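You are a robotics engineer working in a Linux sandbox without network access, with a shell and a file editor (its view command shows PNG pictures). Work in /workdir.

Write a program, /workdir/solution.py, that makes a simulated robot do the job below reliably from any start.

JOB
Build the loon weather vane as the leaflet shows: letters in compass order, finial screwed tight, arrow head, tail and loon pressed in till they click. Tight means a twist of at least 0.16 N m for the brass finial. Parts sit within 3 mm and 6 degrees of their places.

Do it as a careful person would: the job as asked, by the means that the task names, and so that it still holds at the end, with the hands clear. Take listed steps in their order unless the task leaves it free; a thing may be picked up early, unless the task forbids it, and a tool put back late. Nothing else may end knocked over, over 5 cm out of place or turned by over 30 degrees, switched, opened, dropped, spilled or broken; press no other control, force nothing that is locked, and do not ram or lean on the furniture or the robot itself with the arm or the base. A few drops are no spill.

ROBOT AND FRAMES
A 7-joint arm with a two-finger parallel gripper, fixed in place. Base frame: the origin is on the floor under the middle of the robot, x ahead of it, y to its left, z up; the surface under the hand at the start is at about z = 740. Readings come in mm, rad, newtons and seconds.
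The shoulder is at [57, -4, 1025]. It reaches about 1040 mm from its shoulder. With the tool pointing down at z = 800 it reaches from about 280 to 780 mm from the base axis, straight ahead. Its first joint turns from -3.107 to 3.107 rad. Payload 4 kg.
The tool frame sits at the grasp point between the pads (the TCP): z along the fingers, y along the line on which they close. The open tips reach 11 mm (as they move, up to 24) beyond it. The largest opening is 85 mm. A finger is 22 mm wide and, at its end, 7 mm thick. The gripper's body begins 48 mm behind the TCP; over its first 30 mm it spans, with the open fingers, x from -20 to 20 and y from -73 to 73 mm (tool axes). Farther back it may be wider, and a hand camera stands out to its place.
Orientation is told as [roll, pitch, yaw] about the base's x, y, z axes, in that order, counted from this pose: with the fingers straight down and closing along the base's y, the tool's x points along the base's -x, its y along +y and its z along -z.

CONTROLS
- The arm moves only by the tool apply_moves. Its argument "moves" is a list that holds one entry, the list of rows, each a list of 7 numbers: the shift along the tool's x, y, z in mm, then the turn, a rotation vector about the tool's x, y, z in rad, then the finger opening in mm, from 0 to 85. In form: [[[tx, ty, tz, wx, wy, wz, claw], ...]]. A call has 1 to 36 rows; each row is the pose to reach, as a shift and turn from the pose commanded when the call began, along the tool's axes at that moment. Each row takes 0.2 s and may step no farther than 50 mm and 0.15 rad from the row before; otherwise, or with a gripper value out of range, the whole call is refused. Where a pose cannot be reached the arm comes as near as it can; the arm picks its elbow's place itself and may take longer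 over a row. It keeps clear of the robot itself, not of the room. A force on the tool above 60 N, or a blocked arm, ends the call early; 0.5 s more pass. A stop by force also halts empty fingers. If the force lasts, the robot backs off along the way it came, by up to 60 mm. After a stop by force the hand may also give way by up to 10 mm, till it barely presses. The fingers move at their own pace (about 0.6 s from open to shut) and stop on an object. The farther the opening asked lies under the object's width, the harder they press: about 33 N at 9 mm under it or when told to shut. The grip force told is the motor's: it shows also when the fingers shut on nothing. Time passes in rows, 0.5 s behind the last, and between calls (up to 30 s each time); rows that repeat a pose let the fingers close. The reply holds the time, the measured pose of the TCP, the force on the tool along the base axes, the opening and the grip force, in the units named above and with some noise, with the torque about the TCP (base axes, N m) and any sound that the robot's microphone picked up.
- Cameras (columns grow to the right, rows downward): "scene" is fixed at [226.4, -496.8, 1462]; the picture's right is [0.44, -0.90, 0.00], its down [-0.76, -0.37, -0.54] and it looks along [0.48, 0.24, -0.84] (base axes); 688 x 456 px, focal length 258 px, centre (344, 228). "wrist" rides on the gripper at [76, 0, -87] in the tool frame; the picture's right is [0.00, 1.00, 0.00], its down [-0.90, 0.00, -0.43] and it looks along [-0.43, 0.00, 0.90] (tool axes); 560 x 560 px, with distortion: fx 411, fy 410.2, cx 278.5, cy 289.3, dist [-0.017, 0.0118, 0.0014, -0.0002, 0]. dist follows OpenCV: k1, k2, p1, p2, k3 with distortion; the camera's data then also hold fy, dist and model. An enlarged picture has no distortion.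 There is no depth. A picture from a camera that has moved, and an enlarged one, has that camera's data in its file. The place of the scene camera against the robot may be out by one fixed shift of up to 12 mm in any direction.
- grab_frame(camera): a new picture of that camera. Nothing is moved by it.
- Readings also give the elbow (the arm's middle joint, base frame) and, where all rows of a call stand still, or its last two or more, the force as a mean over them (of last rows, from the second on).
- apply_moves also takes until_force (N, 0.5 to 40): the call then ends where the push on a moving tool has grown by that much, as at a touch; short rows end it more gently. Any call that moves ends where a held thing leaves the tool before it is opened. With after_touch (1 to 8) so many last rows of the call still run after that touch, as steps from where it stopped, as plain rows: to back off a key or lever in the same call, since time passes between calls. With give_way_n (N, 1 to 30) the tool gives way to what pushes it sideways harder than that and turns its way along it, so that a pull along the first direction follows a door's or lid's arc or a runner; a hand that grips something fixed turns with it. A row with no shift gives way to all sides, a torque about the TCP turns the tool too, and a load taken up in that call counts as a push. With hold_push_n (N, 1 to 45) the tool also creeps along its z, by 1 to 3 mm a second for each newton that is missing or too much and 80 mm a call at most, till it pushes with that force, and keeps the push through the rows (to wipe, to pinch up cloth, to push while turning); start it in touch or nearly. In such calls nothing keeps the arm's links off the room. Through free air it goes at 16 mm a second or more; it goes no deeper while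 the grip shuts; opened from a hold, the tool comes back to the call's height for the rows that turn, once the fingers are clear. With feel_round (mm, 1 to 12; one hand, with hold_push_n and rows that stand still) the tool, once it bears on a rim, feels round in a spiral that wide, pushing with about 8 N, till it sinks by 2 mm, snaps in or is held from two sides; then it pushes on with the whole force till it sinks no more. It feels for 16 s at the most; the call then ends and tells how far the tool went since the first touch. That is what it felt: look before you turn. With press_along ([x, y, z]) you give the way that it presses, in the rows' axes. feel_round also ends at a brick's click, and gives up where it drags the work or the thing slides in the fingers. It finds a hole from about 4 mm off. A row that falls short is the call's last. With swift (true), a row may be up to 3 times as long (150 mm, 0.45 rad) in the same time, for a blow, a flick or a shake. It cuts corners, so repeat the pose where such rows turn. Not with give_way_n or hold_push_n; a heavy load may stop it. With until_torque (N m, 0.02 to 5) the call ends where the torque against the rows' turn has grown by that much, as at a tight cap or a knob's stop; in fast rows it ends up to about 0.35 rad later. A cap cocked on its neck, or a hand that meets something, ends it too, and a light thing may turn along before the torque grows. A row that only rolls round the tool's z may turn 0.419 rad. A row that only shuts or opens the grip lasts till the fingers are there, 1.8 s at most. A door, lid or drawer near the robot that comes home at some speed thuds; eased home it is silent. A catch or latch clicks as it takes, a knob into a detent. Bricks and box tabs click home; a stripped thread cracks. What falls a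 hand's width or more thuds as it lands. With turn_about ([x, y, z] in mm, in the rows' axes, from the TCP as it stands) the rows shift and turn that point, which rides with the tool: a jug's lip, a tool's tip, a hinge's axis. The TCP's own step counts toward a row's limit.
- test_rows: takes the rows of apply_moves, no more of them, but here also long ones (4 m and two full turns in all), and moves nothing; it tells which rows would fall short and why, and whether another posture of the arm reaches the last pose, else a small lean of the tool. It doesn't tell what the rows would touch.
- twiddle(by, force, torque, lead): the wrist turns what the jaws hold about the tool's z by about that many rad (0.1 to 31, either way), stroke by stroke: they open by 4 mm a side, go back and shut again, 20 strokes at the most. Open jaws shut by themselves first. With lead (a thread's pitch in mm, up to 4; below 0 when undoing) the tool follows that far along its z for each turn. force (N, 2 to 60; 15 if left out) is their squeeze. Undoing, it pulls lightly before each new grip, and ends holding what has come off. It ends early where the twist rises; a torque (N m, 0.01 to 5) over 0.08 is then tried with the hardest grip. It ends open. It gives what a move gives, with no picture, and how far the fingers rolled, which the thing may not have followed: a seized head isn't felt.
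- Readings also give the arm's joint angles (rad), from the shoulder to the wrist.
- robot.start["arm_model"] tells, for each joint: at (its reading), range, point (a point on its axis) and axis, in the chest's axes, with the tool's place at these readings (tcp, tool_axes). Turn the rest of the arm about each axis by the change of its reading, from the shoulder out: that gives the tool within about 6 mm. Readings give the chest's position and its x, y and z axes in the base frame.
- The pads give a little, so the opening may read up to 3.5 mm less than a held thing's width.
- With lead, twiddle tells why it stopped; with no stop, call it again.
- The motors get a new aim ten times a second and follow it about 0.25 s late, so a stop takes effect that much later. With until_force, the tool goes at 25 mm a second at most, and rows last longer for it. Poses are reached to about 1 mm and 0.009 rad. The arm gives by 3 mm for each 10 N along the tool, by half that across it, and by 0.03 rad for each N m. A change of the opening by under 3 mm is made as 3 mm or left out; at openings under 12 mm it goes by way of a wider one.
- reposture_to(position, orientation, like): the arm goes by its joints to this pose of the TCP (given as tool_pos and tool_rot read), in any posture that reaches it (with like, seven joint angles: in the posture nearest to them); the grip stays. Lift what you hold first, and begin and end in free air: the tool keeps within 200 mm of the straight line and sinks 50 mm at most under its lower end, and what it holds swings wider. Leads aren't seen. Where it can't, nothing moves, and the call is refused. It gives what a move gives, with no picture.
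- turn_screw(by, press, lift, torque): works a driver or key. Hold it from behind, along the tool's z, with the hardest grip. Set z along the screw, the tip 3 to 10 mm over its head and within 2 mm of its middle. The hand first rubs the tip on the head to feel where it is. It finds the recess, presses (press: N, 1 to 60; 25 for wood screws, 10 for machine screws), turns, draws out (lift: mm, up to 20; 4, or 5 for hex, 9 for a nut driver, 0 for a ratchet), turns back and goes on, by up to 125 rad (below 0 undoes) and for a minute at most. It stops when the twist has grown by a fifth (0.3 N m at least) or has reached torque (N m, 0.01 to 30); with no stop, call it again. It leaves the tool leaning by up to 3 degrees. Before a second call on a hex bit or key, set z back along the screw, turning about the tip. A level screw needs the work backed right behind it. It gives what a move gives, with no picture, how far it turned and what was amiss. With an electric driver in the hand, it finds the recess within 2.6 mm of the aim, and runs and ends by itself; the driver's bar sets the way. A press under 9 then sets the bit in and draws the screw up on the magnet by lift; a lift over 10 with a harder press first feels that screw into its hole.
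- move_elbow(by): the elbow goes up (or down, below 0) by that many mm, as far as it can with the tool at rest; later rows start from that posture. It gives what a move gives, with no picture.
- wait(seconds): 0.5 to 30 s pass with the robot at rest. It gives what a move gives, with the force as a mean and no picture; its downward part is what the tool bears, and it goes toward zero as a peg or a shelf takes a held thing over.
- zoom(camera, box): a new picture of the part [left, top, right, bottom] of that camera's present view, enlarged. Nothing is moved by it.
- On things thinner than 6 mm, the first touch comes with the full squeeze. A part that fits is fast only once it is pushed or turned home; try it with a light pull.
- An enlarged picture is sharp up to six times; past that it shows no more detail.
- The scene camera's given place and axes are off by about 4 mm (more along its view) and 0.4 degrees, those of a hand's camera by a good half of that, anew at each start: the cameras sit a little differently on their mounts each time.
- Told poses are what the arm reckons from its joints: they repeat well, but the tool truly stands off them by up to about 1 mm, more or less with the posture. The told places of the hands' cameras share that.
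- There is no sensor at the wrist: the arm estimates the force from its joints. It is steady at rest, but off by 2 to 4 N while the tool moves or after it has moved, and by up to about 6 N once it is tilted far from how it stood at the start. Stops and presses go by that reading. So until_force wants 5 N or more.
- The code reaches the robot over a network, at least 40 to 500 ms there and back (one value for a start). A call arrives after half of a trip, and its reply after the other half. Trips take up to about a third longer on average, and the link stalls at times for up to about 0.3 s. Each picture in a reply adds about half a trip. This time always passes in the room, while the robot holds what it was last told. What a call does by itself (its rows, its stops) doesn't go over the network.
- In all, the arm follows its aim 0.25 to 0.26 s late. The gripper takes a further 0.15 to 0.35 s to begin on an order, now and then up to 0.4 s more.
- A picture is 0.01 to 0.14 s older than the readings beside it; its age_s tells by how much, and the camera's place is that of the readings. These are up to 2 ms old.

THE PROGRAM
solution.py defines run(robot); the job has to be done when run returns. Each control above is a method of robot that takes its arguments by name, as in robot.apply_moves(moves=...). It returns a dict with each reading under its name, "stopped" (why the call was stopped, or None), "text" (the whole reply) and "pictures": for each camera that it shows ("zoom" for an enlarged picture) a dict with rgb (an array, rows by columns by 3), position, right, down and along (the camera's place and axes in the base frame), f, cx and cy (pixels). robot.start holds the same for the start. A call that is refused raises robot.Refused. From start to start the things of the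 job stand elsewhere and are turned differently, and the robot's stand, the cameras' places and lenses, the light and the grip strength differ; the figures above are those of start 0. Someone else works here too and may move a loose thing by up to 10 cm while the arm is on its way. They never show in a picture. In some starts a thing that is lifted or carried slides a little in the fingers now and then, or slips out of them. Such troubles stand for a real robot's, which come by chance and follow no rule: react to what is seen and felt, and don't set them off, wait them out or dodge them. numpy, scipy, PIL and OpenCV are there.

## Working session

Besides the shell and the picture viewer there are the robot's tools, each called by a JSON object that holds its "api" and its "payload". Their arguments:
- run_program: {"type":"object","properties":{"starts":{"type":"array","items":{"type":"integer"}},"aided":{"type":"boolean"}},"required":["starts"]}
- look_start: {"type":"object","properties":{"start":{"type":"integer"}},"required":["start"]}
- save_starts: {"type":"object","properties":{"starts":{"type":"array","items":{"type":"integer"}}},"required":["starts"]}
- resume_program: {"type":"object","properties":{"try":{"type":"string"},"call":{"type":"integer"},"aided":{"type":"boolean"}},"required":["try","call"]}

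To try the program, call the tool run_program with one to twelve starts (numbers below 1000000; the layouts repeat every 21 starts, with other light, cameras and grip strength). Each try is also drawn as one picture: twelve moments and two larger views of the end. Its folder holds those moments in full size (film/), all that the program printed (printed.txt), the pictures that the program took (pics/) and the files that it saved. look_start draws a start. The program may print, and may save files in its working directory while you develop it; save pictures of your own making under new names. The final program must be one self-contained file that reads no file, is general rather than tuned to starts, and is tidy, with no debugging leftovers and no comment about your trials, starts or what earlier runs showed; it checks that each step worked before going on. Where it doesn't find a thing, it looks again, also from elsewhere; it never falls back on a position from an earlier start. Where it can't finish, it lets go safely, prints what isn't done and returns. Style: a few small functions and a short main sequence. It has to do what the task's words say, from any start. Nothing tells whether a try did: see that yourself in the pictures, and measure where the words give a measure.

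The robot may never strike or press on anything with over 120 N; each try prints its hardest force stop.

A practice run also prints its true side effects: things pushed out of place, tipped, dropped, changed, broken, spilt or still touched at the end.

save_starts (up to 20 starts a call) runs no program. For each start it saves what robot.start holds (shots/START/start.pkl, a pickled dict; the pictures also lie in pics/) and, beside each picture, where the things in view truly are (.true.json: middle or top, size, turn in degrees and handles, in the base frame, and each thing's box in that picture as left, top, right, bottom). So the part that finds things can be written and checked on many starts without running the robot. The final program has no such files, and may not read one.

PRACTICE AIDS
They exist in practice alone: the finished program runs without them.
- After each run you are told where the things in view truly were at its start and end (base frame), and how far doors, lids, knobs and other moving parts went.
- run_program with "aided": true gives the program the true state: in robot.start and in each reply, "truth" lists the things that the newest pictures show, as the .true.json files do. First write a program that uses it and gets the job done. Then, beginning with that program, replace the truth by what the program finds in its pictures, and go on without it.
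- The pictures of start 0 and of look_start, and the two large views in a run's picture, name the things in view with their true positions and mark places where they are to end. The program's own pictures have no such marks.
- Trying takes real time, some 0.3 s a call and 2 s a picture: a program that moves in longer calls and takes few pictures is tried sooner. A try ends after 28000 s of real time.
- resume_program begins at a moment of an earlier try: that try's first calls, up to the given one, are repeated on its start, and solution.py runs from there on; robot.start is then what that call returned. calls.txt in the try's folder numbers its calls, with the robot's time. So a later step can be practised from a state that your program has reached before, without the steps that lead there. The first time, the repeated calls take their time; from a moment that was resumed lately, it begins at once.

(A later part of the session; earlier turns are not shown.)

```bash
cd /workdir && ls . src dev && wc -l src/*.py && cat dev/build.sh && cat dev/debug.py
```

```text
.:
__pycache__
dev
pics
runs
shots
solution.py
src
start0
v

dev:
base0.py
build.sh
cal.py
cal2.py
col.py
corr.pkl
debug.py
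ed.py
ev.sh
fl.py
hand.py
hand2.py
lay.py
leaf.py
lg.sh
lib.py
m1.py
m2.py
mont.py
mounts.pkl
ov.py
p1.py
p2.py
p3.py
p4.py
p5.py
p6.py
pad.py
pad2.py
pad3.py
pad4.py
pl.py
places.pkl
q.py
rect.py
res.py
rv.py
s1.py
s2.py
s3.py
s4.py
s5.py
state.py
sv.py
t1.py
t2.py
t3.py
t4.py
t5.py
t6.py
t7.py
t8.py
t9.py
tb.py
tb2.py
tune.py
u1.py
u2.py
u3.py
x1.py
x2.py
x3.py
x4.py

src:
a_head.py
b_shapes.py
c_vision.py
d_hand.py
e_plan.py
f_arm.py
g_find.py
h_job.py
i_main.py
   87 src/a_head.py
  145 src/b_shapes.py
  192 src/c_vision.py
  102 src/d_hand.py
  304 src/e_plan.py
  161 src/f_arm.py
  345 src/g_find.py
  155 src/h_job.py
  282 src/i_main.py
 1773 total
#!/bin/bash
# build.sh [extra dev files...]
cd /workdir
{ cat src/[a-z]_*.py; for f in "$@"; do echo; cat dev/$f.py; done; } > solution.py
python -m py_compile solution.py && wc -l solution.py
# ---- development only
import pickle as _pk, time as _tm
np.set_printoptions(precision=2,suppress=True,linewidth=190)
TN={'mast':'weather vane mast','large ball':'large copper ball','cross':'compass cross','N':'north letter','E':'east letter','S':'south letter','W':'west letter','small ball':'small copper ball','sleeve':'long brass sleeve','shaft':'arrow shaft','ring':'white bearing ring','finial':'brass finial','tail':'arrow tail','loon':'loon figure','head':'arrow head','leaflet':'leaflet'}
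_print=print
def log(*a):
    with open('log.txt','a') as f: _print(*a,file=f)
NT={b:a for a,b in TN.items()}; ARM=[None]; LAST={}; HELD={}; TRUTH={}; _N=[0]; SAVE_VIEWS=True
def true_pose(n):
    t=TRUTH[TN[n]]; R=turn('z',np.radians(t['yaw']))
    if t['tilt']>60: R=R@(turn('y',PI/2) if n=='finial' else turn('x',PI/2))
    elif n=='head': R=R@turn('y',np.radians(t['tilt']))
    return shift(*t['centre'])@R@shift(*-SHAPES[n].middle)
def _name(shape): return next((n for n,s in SHAPES.items() if s.middle is shape.middle),'other')
_fit=fit; QUIET=[False]
def fit(shape,pose,views,spread,frame=None,tries=5):
    P,q=_fit(shape,pose,views,spread,frame,tries)
    if QUIET[0] or not views: return P,q
    n=_name(shape); _N[0]+=1; F=shift(*apply(pose,shape.middle)) if frame is None else frame
    d=untwist(inverse(F)@P@inverse(pose)@F); t=TRUTH.get(TN.get(n))
    log(f'  fit{_N[0]:03d} {n} q={q:.2f} d={d[:3]} w={np.degrees(d[3:])} at={apply(P,shape.middle)} yaw={np.degrees(yaw_of(P)):.1f}', f"true={t['centre']} {t['yaw']} {t['tilt']}" if t else '')
    if SAVE_VIEWS:
        ims=[]
        for v in views[:2]:
            im=np.ascontiguousarray((255*(v.rgb/255.)**(1/1.3)).astype(np.uint8)); p,_=outline(shape,P,v,500)
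            for u in v.project(apply(P,p)): cv2.circle(im,tuple(np.round(u*8).astype(int)),5,(0,255,0),-1,cv2.LINE_AA,3)
            ims.append(im)
        tag=f"f{_N[0]:03d}_{n.replace(' ','')}"
        cv2.imwrite(tag+'.jpg',np.concatenate(ims,1)[...,::-1])
        _pk.dump(dict(name=n,edges=shape.edges if isinstance(shape,Tracing) else None,pose=pose,result=P,spread=spread,frame=frame,truth=t,views=[(cv2.imencode('.png',v.rgb)[1],v.camera,v.focal,v.centre,v.screens.astype(np.float32),v.focus,v.depth) for v in views]),open(tag+'.pkl','wb'))
    return P,q
_matches=matches
def matches(overviews,table,name,rests):
    QUIET[0]=True; r=_matches(overviews,table,name,rests); QUIET[0]=False
    log('  match',name,[(round(float(m[0]),2),middle_of(name,m[2]).round().tolist(),round(np.degrees(yaw_of(m[2])))) for m in sorted(r,key=lambda m:-m[0])[:3]])
    return r
class Spy:
    def __init__(s,robot):
        s._r=robot; s.start=robot.start; s.Refused=robot.Refused; s._n=globals().get('FIRST',0); s._note(robot.start)
    def _note(s,r):
        out=[]
        for t in r.get('truth') or []:
            TRUTH[t['name']]=t; n=NT.get(t['name'],t['name']); c=np.array(t['centre']); a=ARM[0]
            if a is not None and a.held==n and 'tool_pos' in r:
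                T=shift(*r['tool_pos']); T[:3,:3]=Rotation.from_euler('xyz',r['tool_rot']).as_matrix(); T=T@turn('y',PI)
                l=apply(inverse(T),c); old=HELD.get(n)
                if old is None or np.abs(l-old).max()>1.8: HELD[n]=l; out.append(f"   * in hand {n} {l} tilt={t['tilt']} yaw={t['yaw']} belief={apply(a.in_hand,SHAPES[n].middle)}")
                LAST.pop(n,None)
            else:
                HELD.pop(n,None); old=LAST.get(n)
                if old is None: LAST[n]=t
                elif np.abs(c-old['centre']).max()>1.5 or (abs(wrap(t['yaw']-old['yaw'],360))>1.5 and n not in ROUND) or abs(t['tilt']-old['tilt'])>1.5:
                    LAST[n]=t; out.append(f"   * moved {n} {old['centre']} {old['yaw']} {old['tilt']} -> {t['centre']} {t['yaw']} {t['tilt']}")
        return out
    def __getattr__(s,k):
        f=getattr(s._r,k)
        def call(**kw):
            r=f(**kw); out=s._note(r); s._n+=1
            if 'tool_pos' in r:
                rows=kw.get('moves',[[]])[0]; opts={a:b for a,b in kw.items() if a not in('moves','like','position','orientation')}
                head=r['text'].split('clock')[0].strip()[:260].replace('\n',' ')
                extra={a:b for a,b in r.items() if a not in ('stopped','text','clock','tool_pos','tool_rot','contact_force','ft_torque','grip_width','grasp_force','joint angles','elbow','truth','pictures','chest position','chest axes','mean force') and not a.startswith('joints allow')}
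                log(f"#{s._n} t={r['clock']:.0f} {k[:7]} n={len(rows)} {opts or ''} p={np.array(r['tool_pos'])} F={np.array(r['contact_force'])} T={np.array(r['ft_torque'])} g={r['grip_width']}/{r['grasp_force']} q={np.array(r['joint angles'])}",r['stopped'] or '',head,extra or '')
            for o in out: log(o)
            return r
        return call
_pick=pick
def pick(arm,name,m):
    g=m.grasp.tool; log(f'PICK {name} cost={m.cost:.2f} at={g[:3,3]} w={m.grasp.width} lean={np.degrees(np.arcsin(g[2,0])):.0f} q={joints_for(m.pose@g)}')
    return _pick(arm,name,m)
_refit=refit_held
def refit_held(arm,shape,view,least,margin):
    old=arm.in_hand; r=_refit(arm,shape,view,least,margin)
    if arm.in_hand is not old:
        d=untwist(shift(z=-12)@arm.in_hand@inverse(old)@shift(z=12)); log(f'  SLID d={d[:3]} w={np.degrees(d[3:])} belief={apply(arm.in_hand,SHAPES[arm.held].middle)}')
    if not r: log('  NOT SEEN')
    return r
_bring_down=bring_down
def bring_down(*a):
    g=_bring_down(*a); log(f'  GAP {g:.1f}'); return g
def print(*a): _print(*a); log('!!!',*a)
KEYS=('things','built','held','in_hand','mount','opening','north','fallen')
_put_on=put_on
def put_on(arm,name):
    _pk.dump({**{k:getattr(arm,k) for k in KEYS},'lens':{**arm.lens,'rgb':None}},open(f'state_{arm.robot._n}_{name.replace(" ","")}.pkl','wb'))
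    log('=====',name,f'cpu={_tm.process_time():.0f}'); _put_on(arm,name)
_survey=survey
def survey(arm,offset):
    _pk.dump({**{k:getattr(arm,k) for k in KEYS},'lens':{**arm.lens,'rgb':None}},open(f'state_{arm.robot._n}_survey.pkl','wb'))
    log('===== survey',offset); _survey(arm,offset); log({n:middle_of(n,p).round(1).tolist() for n,p in arm.things.items() if n in SHAPES})
_init=Arm.__init__
def _new_init(arm,robot):
    ARM[0]=None
    if 'STATE' in globals():
        import base64
        S=_pk.loads(base64.b64decode(STATE)); S['lens']['rgb']=np.zeros((560,560,3),np.uint8)
        arm.robot=Spy(robot); arm.sounds=''; arm.fallen=set(); arm.__dict__.update(S); arm.tracing=SHAPES.get(arm.held); arm.command('wait',seconds=0.5)
    else: _init(arm,Spy(robot))
    ARM[0]=arm
Arm.__init__=_new_init
if 'STATE' in globals():
    def get_ready(arm): pass
    _take_stock=take_stock
    def take_stock(arm,attempt):
        if attempt or globals().get('RESURVEY'): _take_stock(arm,attempt)
```

```bash
cd /workdir && cat src/a_head.py src/b_shapes.py src/c_vision.py
```

```text
"""Builds the loon weather vane as its leaflet shows.

Lengths are in mm, angles in rad, poses are 4x4 matrices in the robot's base frame.
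"""
import functools
import itertools
from dataclasses import dataclass

import cv2
import numpy as np
from scipy import fft
from scipy.spatial import ConvexHull, cKDTree
from scipy.spatial.transform import Rotation

PI = np.pi
UP = np.array([0.0, 0.0, 1.0])
TABLE_TOP, TABLE_SIZE = 740.0, (715.0, 1240.0)


class Setback(Exception):
    """A step did not go as planned."""


# ---------------------------------------------------------------- poses

def shift(x=0.0, y=0.0, z=0.0):
    pose = np.eye(4)
    pose[:3, 3] = x, y, z
    return pose


def turn(axis, angle):
    i, j = {"x": (1, 2), "y": (2, 0), "z": (0, 1)}[axis]
    pose = np.eye(4)
    pose[i, i] = pose[j, j] = np.cos(angle)
    pose[j, i], pose[i, j] = np.sin(angle), -np.sin(angle)
    return pose


def twist(vector):
    """The pose that has this shift and rotation vector."""
    pose = shift(*vector[:3])
    pose[:3, :3] = Rotation.from_rotvec(vector[3:]).as_matrix()
    return pose


def untwist(pose):
    return np.r_[pose[:3, 3], Rotation.from_matrix(pose[:3, :3]).as_rotvec()]


def inverse(pose):
    back = np.eye(4)
    back[:3, :3] = pose[:3, :3].T
    back[:3, 3] = -back[:3, :3] @ pose[:3, 3]
    return back


def apply(pose, points):
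    return np.asarray(points, float) @ pose[:3, :3].T + pose[:3, 3]


def unit(vectors):
    return vectors / (np.linalg.norm(vectors, axis=-1, keepdims=True) + 1e-12)


def grid_on(pose, half_x, half_y, cell):
    """Points in rows along the pose's x and columns along its y."""
    xs, ys = np.meshgrid(*[np.arange(-half, half + cell / 2, cell) for half in (half_x, half_y)], indexing="ij")
    return apply(pose, np.stack([xs, ys, 0 * xs], -1))


def wrap(angle, period=2 * PI):
    return (angle + period / 2) % period - period / 2


def yaw_of(pose):
    return np.arctan2(pose[1, 0], pose[0, 0])


def upright(pose):
    return pose[2, 2] > 0.99


def angle_between(a, b):
    return np.linalg.norm(untwist(inverse(a) @ b)[3:])


# ---------------------------------------------------------------- shapes
# A piece is a stack of rings, each with the same number of corners.

def lathe(profile, sides=32):
    """A round piece about z from its (radius, z) profile."""
    angles = np.arange(sides) * 2 * PI / sides
    return np.array([[(r * np.cos(a), r * np.sin(a), z) for a in angles] for r, z in profile])


def block(profile, x=0.0):
    """A rectangular piece from its (length, width, z) profile."""
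    corners = (1, 1), (-1, 1), (-1, -1), (1, -1)
    return np.array([[(x + i * l / 2, j * w / 2, z) for i, j in corners] for l, w, z in profile])


def box(length, width, low, high, x=0.0):
    return block([(0, 0, low), (length, width, low), (length, width, high), (0, 0, high)], x)


def socket(length, width, wall, floor, high, x=0.0):
    outer = length + 2 * wall, width + 2 * wall
    return block([(0, 0, 0), (*outer, 0), (*outer, high), (length, width, high), (length, width, floor),
                  (0, 0, floor)], x)


def plate(outline, thickness):
    """A flat piece from its convex (x, z) outline."""
    outline = np.array(outline, float)
    middle = np.tile(outline.mean(0), (len(outline), 1))
    layers = (middle, -1), (outline, -1), (outline, 1), (middle, 1)
    return np.array([np.insert(ring, 1, side * thickness / 2, axis=1) for ring, side in layers])


def stroke(x0, z0, x1, z1, width=6.0):
    a, b = np.array([x0, z0], float), np.array([x1, z1], float)
    across = unit(b - a)[::-1] * [-width / 2, width / 2]
    return plate([a - across, b - across, b + across, a + across], 7.6)


def tab(thickness):
    return block([(0, 0, -14), (9.6, thickness - 2.4, -14), (12, thickness, -12.8), (12, thickness, 0), (0, 0, 0)])


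def bored(outside, bore):
    """A round piece with a chamfered bore from its outer profile."""
    high = outside[-1][1]
    return lathe([(bore + 1, 0), *outside, (bore + 1, high), (bore, high - 1), (bore, 1), (bore + 1, 0)])


def ball(radius, collar, high, bore):
    angles = np.linspace(-1, 1, 13) * np.arccos(collar / radius)
    belly = [(radius * np.cos(a), high / 2 + radius * np.sin(a)) for a in angles]
    return bored([(collar, 0), *belly, (collar, high)], bore)


def letter(*strokes):
    return [tab(8), box(22, 9, 0, 7)] + [stroke(*s) for s in strokes]


class Shape:
    """The triangles, edges and surface points of a set of pieces."""

    def __init__(self, pieces):
        self.pieces = pieces
        triangles, edges = [], []
        for rings in pieces:
            beside = np.roll(rings, -1, axis=1)
            a, b, c, d = rings[:-1], beside[:-1], beside[1:], rings[1:]
            areas = np.cross(c - a, d - b)
            normals = unit(areas) * np.sign(np.sum(areas * (a + b + c + d)))
            triangles += [np.stack(corners, -2).reshape(-1, 3, 3) for corners in ((a, b, c), (a, c, d))]
            edges += [np.stack([a, b, normals, np.roll(normals, 1, 0)], -2).reshape(-1, 4, 3),
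                      np.stack([a, d, normals, np.roll(normals, 1, 1)], -2).reshape(-1, 4, 3)]
        triangles, edges = np.concatenate(triangles), np.concatenate(edges)
        sides = triangles[:, 1:] - triangles[:, :1]
        self.triangles = triangles[np.linalg.norm(np.cross(sides[:, 0], sides[:, 1]), axis=1) > 1e-6]
        self.edges = edges[np.linalg.norm(edges[:, 1] - edges[:, 0], axis=1) > 1e-6]
        self.corners = np.unique(self.triangles.reshape(-1, 3), axis=0)
        self.middle = (self.corners.min(0) + self.corners.max(0)) / 2
        self.radius = np.linalg.norm(self.corners - self.middle, axis=1).max()
        self.points = self._surface()

    def _surface(self):
        spacing, points = max(4.0, self.radius / 20), []
        for triangle in self.triangles:
            count = int(np.linalg.norm(triangle - np.roll(triangle, 1, 0), axis=1).max() / spacing) + 1
            i, j = np.triu_indices(count + 1)
            points.append(np.c_[i, j - i, count - j] @ triangle / count)
        points = np.concatenate(points)
        return points[np.unique(np.round(points / spacing), axis=0, return_index=True)[1]]


CROSS_REACH = 98.0
ORNAMENT_PLACES = {"tail": -135.0, "loon": 75.0, "head": 135.0}
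CROSS_ARM = [box(76, 9.25, 4.25, 16, x=50.3), socket(12.8, 8.8, 3.5, 3, 20, x=CROSS_REACH)]
SHAPES = {name: Shape(pieces) for name, pieces in {
    "mast": [box(160, 160, 0, 8), lathe([(0, 8), (40, 8), (20, 20), (14, 40), (0, 40)]),
             block([(0, 0, 40), (12, 12, 40), (12, 12, 106), (8, 8, 111), (0, 0, 111)]),
             lathe([(0, 106), (5, 106), (5, 223.5), (3.5, 225), (2.9, 225), (2.9, 235.8), (2, 237), (0, 237)], 16)],
    "large ball": [ball(27, 15, 51, 9)],
    "cross": [block([(12.8, 12.8, 0), (24.8, 24.8, 0), (24.8, 24.8, 20), (12.8, 12.8, 20), (12.8, 12.8, 0)])]
    + [apply(turn("z", k * PI / 2), piece) for k in range(4) for piece in CROSS_ARM],
    "N": letter((-14, 7, -14, 47), (14, 7, 14, 47), (-14, 45, 14, 9)),
    "E": letter((-14, 7, -14, 47), (-17, 10, 17, 10), (-17, 27, 11, 27), (-17, 44, 17, 44)),
    "S": letter((-17, 10, 14, 10), (14, 9, 14, 28), (-14, 27, 14, 27), (-14, 26, -14, 45), (-14, 44, 17, 44)),
    "W": letter((-20, 47, -10.5, 7), (-10.5, 7, 0, 37), (0, 37, 10.5, 7), (10.5, 7, 20, 47)),
    "small ball": [ball(19, 12, 35, 5.5)],
    "sleeve": [bored([(9.6, 0), (10, 0.4), (10, 40.6), (9.6, 41)], 5.5)],
    "shaft": [bored([(12, 0), (12, 28)], 5.5), box(114, 8, 5, 15, x=-68.5), box(54, 8, 5, 15, x=38.5),
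              box(41, 8, 5, 15, x=105)] + [socket(12.6, 6.6, 3.5, 3, 20, x) for x in ORNAMENT_PLACES.values()],
    "ring": [bored([(10.6, 0), (11, 0.4), (11, 8.6), (10.6, 9)], 5.5)],
    "finial": [lathe([(0, 13), (3, 13), (3, 0.8), (3.8, 0), (8.5, 0), (9, 0.5), (9, 12), (9.5, 12), (13.7, 15.5),
                      (13.7, 27), (5.5, 34), (1, 46), (0, 46)], 24)],
    "tail": [tab(6), box(18, 10, 0, 8), box(5, 7.5, 1, 8.25, x=-11.5),
             plate([(-12, -10), (-12, 5.75), (-28.5, 15), (-66, 15), (-53, -10)], 7.4),
             plate([(-12, -10), (-12, -25.75), (-28.5, -35), (-66, -35), (-53, -10)], 7.4)],
    "loon": [tab(6), box(18, 10, 0, 8),
             plate([(-46, 13), (-36, 8), (22, 8), (28, 14), (24, 22), (4, 28), (-18, 27), (-36, 20)], 12),
             plate([(13, 22), (26, 20), (24, 38), (13, 38)], 10),
             plate([(11, 38), (26, 36), (33, 41), (28, 49), (19, 51), (12, 47)], 11),
             plate([(30, 38), (48, 42), (30, 45)], 5)],
    "head": [tab(6), box(18, 9.8, 0, 8), box(3, 7.5, 1, 9, x=10.5), plate([(11.5, -30), (54.5, -8), (11.5, 14)], 7.8)],
    "leaflet": [apply(shift(0, -95, 1) @ turn("x", -0.47), box(420, 2, 0, 297)), box(420, 193, 0, 2)],
    "letter stand": [box(70, 44, -24, -14), box(24, 20, -14, 0)],
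    "ornament stand": [box(100, 44, -46, -36), box(21, 15, -36, 0)],
}.items()}
STACK = {"large ball": 40, "cross": 91, "small ball": 111, "sleeve": 146, "shaft": 187, "ring": 215, "finial": 225}
MAST_TOP, TAB_LENGTH, SOCKET_TOP = 237.0, 14.0, 20.0
ORDER = ("large ball", "cross", *"WSEN", "small ball", "sleeve", "shaft", "ring", "finial", "head", "tail", "loon")
STANDS = {**dict.fromkeys("NESW", "letter stand"), **dict.fromkeys(ORNAMENT_PLACES, "ornament stand")}
HOSTS = {**dict.fromkeys(STACK, "mast"), **dict.fromkeys("NESW", "cross"), **dict.fromkeys(ORNAMENT_PLACES, "shaft")}
ROUND = ("large ball", "small ball", "sleeve", "ring", "finial")
TURNS = {"mast": 4, "cross": 4, **dict.fromkeys(ROUND, 24)}


def middle_of(name, pose):
    return apply(pose, SHAPES[name].middle)


def turned_alike(name, pose):
    """The poses in which the part looks the same."""
    count = TURNS.get(name, 1)
    return [pose @ turn("z", 2 * PI * k / count) for k in range(count)]


# ---------------------------------------------------------------- fitting shapes to pictures

class View:
    """An undistorted picture with its camera's pose, in whatever frame the fitted poses use."""

    def __init__(self, rgb, camera, focal, centre):
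        self.rgb, self.camera, self.focal, self.centre = rgb, camera, focal, np.array(centre)
        self.eye = camera[:3, 3]
        self.screens, self.focus, self.depth = np.empty((0, 3, 3)), self.eye, np.inf

    def tone(self):
        return cv2.GaussianBlur(np.log(self.rgb.astype(np.float32) + 20), (0, 0), 1.0)

    def project(self, points):
        local = (points - self.eye) @ self.camera[:3, :3]
        return self.centre + self.focal * local[..., :2] / np.maximum(local[..., 2:], 1.0)

    def scale(self, points):
        """Pixels per mm at these points."""
        return self.focal / np.maximum((points - self.eye) @ self.camera[:3, 2], 1.0)

    def shows(self, points, border=2):
        pixels = self.project(points)
        return np.all((pixels > border) & (pixels < np.array(self.rgb.shape[1::-1]) - 1 - border), axis=-1)

    def on_level(self, pixels, z):
        rays = np.concatenate([(pixels - self.centre) / self.focal, np.ones_like(pixels[..., :1])], -1)
        rays = rays @ self.camera[:3, :3].T
        return self.eye + rays * (z - self.eye[2]) / rays[..., 2:]


def sample(image, pixels):
    pixels = pixels.astype(np.float32)
    return cv2.remap(image, pixels[..., 0], pixels[..., 1], cv2.INTER_LINEAR, borderMode=cv2.BORDER_REPLICATE)


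def hidden(view, points, triangles):
    """Which points lie behind one of the triangles."""
    pixels, spots = view.project(triangles), view.project(points)
    corners = triangles[np.all((pixels.max(1) > spots.min(0)) & (pixels.min(1) < spots.max(0)), axis=1)] - view.eye
    corners = corners[np.abs(np.linalg.det(corners)) > 1e-3]
    rays = points - view.eye
    rays = rays - 0.6 * unit(rays)
    weights = (np.linalg.inv(corners.transpose(0, 2, 1)).reshape(-1, 3) @ rays.T).reshape(-1, 3, len(points))
    return ((weights.min(1) > 1e-7) & (weights.sum(1) > 1)).any(0)


def outline(shape, pose, view, count=500):
    """Points on the shape's outlines and sharp edges that the view shows, and their directions, in its frame."""
    a, b, left, right = shape.edges.transpose(1, 0, 2)
    sight = apply(inverse(pose), view.eye) - a
    front = np.sum(left * sight, 1) > 0, np.sum(right * sight, 1) > 0
    keep = (front[0] != front[1]) | (front[0] & (np.sum(left * right, 1) < 0.8))
    a, b = a[keep], b[keep]
    lengths = np.linalg.norm(view.project(apply(pose, b)) - view.project(apply(pose, a)), axis=1)
    ends = np.cumsum(lengths)
    along = (np.arange(6 * count) + 0.5) * ends[-1] / (6 * count)
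    index = np.searchsorted(ends, along)
    points = b[index] - (b - a)[index] * ((ends[index] - along) / lengths[index])[:, None]
    placed = apply(pose, points)
    shown = np.flatnonzero(view.shows(placed, 6) & (np.linalg.norm(placed - view.focus, axis=1) < view.depth))
    shown = shown[::len(shown) // count + 1]
    if len(shown):
        screens = np.concatenate([apply(pose, shape.triangles), view.screens])
        shown = shown[~hidden(view, placed[shown], screens)]
    return points[shown], unit(b - a)[index[shown]]


def across_edges(view, pose, points, directions):
    """The pixels of edge points and the picture's directions across the edges."""
    pixels = view.project(apply(pose, points))
    along = unit(view.project(apply(pose, points + 0.1 * directions)) - pixels)
    return pixels, along[:, ::-1] * [1, -1]


def contrast(view, pixels, normals, reach):
    """The change of colour across each edge, for each whole pixel from -reach to reach."""
    steps = np.arange(-reach - 1, reach + 2)[None, :, None] * normals[:, None]
    sideways = (normals[:, ::-1] * [1, -1])[:, None]
    tone = sum(sample(view.tone, pixels[:, None] + steps + k * sideways) for k in (-1.5, 0, 1.5)) / 3
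    return np.linalg.norm(tone[:, 2:] - tone[:, :-2], axis=-1)


def nearest_edges(view, pixels, normals, reach):
    """How far off the nearest clear edge lies for each point, in pixels, and how clear it is."""
    size = int(np.ceil(reach)) + 1
    change = contrast(view, pixels, normals, size)
    before, here, after = change[:, :-2], change[:, 1:-1], change[:, 2:]
    offsets = np.arange(1 - size, size) + (after - before) / (2 * np.maximum(2 * here - before - after, 1e-6))
    peaks = (here >= before) & (here > after)
    clarity = np.where(peaks, here / (here + 0.12) * np.exp(-(np.clip(offsets, -99, 99) / reach) ** 2), 0)
    best = np.arange(len(pixels)), clarity.argmax(1)
    return np.where(peaks, offsets, 0)[best], np.where(peaks & (here > 0.035), here / (here + 0.12), 0)[best]


class Tracing:
    """A shape's edges just where one picture shows them; those that run across the picture count most."""

    def __init__(self, shape, pose, view):
        points, directions = outline(shape, pose, view)
        pixels, normals = across_edges(view, pose, points, directions)
        scales, camera = view.scale(apply(pose, points)), inverse(pose) @ view.camera
        offsets, clarity = nearest_edges(view, pixels, normals, 0.7 * scales.mean())
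        points = points + (normals * (offsets / scales)[:, None]) @ camera[:3, :2].T
        lengths = 0.1 * directions * (0.25 + np.abs(normals[:, 1:])) * (clarity[:, None] > 0.3)
        sights = unit(camera[:3, 3] - points)
        self.edges = np.stack([points - lengths, points + lengths, sights, -sights], 1)
        self.triangles, self.middle, self.radius = np.empty((0, 3, 3)), shape.middle, shape.radius


def nudged(pose, frame, vector):
    """The pose shifted and turned by a twist that is given in this frame."""
    return frame @ twist(vector) @ inverse(frame) @ pose


def edge_motion(view, points, normals, frame):
    """How each edge moves across itself in the picture for the six parts of a twist in the frame."""
    axes = frame[:3, :3].T
    steps = [*axes, *(np.cross(axis, points - frame[:3, 3]) for axis in axes)]
    pixels = view.project(points)
    return np.stack([np.sum((view.project(points + 1e-4 * step) - pixels) * normals, 1) for step in steps], 1) / 1e-4


def rough_fit(shape, pose, views, spread, frame):
    """The few poses within +-spread at which most edges find an edge in the pictures, each with its votes."""
    edges = [(view, *outline(shape, pose, view, 300)) for view in views]
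    edges = [(view, *across_edges(view, pose, points, directions), apply(pose, points))
             for view, points, directions in edges if len(points) > 4]
    if not edges:
        return [(0.0, pose)]
    lever = np.linalg.norm(np.concatenate([points for *_, points in edges]) - frame[:3, 3], axis=1).max()
    levers, grain = np.array([1, 1, 1, lever, lever, lever]), 0.35
    while np.prod(2 * np.round(spread * levers / grain) + 1) > 12000:
        grain *= 1.1
    counts = np.round(spread * levers / grain)
    grid = np.array(list(itertools.product(*[np.arange(-n, n + 1) * grain / l for n, l in zip(counts, levers)])))
    votes = []
    for view, pixels, normals, points in edges:
        moves = edge_motion(view, points, normals, frame).astype(np.float32) @ grid.T.astype(np.float32)
        reach = int(np.abs(moves).max()) + 2
        change = contrast(view, pixels, normals, reach)
        width = 2 * int(0.5 * grain * view.scale(frame[:3, 3])) + 3
        clarity = cv2.dilate(change ** 2 / (change ** 2 + 0.01), np.ones((1, width)))
        votes.append(np.take_along_axis(clarity, (moves + reach + 0.5).astype(int), 1))
    votes = np.concatenate(votes).mean(0) * (1 - 0.02 * np.sum((grid / np.maximum(spread, 1e-9)) ** 2, 1))
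    peaks = []
    while len(peaks) < 5 and votes.max() > 0:
        best = grid[votes.argmax()]
        peaks.append((votes.max(), nudged(pose, frame, best)))
        votes[np.abs((grid - best) * levers).max(1) < max(1.5 * grain, 1.0)] = 0
    return peaks or [(0.0, pose)]


def fine_fit(shape, pose, views, spread, frame):
    """Draws the shape onto the pictures' edges; gives the pose and how well its edges are borne out, 0 to 1."""
    stiffness = np.diag(1 / np.maximum(spread, 1e-6) ** 2)
    total, found = np.zeros(6), [np.zeros(1)]
    for reach in (1.2, 0.8, 0.5, 0.35):
        edges = [(view, *outline(shape, pose, view)) for view in views]
        for _ in range(2):
            normal, pull, found = stiffness.copy(), -stiffness @ total, [np.zeros(1)]
            for view, points, directions in edges:
                if len(points) < 5:
                    continue
                scale = view.scale(apply(pose, points.mean(0)))
                width = max(reach * scale, 1.5)
                pixels, normals = across_edges(view, pose, points, directions)
                offsets, clarity = nearest_edges(view, pixels, normals, width)
                motion = edge_motion(view, apply(pose, points), normals, frame)
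                weights = clarity / (1 + (2 * offsets / width) ** 2) ** 2 / scale ** 2 * 300 / max(len(points), 100)
                normal += motion.T @ (motion * weights[:, None])
                pull += motion.T @ (weights * offsets)
                found.append(np.minimum(clarity / 0.6, 1) * np.exp(-(offsets / width) ** 2))
            step = np.linalg.solve(normal, pull)
            pose, total = nudged(pose, frame, step), total + step
    return pose, np.concatenate(found).mean()


def fit(shape, pose, views, spread, frame=None, tries=5):
    """Searches within +-spread, the limits of a twist in the frame; gives the best pose and its fine score."""
    frame = shift(*apply(pose, shape.middle)) if frame is None else frame
    spread, step = np.array(spread, float), 0.26 if shape.radius < 100 else 0.13
    near = np.r_[spread[:3], np.minimum(spread[3:], step / 2)]
    search = near * (near * [1, 1, 1, *[min(shape.radius, 60)] * 3] > 1)
    counts = np.ceil(np.round((spread - near)[3:] / step, 3))
    peaks = [(votes * (1 - 0.1 * min(np.linalg.norm(start), 0.7)), peak)
             for start in itertools.product(*[np.arange(-count, count + 1) * step for count in counts])
             for votes, peak in rough_fit(shape, nudged(pose, frame, (0, 0, 0, *start)), views, search, frame)]
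    peaks.sort(key=lambda peak: -peak[0])
    fits = [fine_fit(shape, peak, views, near, frame) for votes, peak in peaks[:tries] if votes >= 0.8 * peaks[0][0]]
    return max(fits, key=lambda result: result[1])
```

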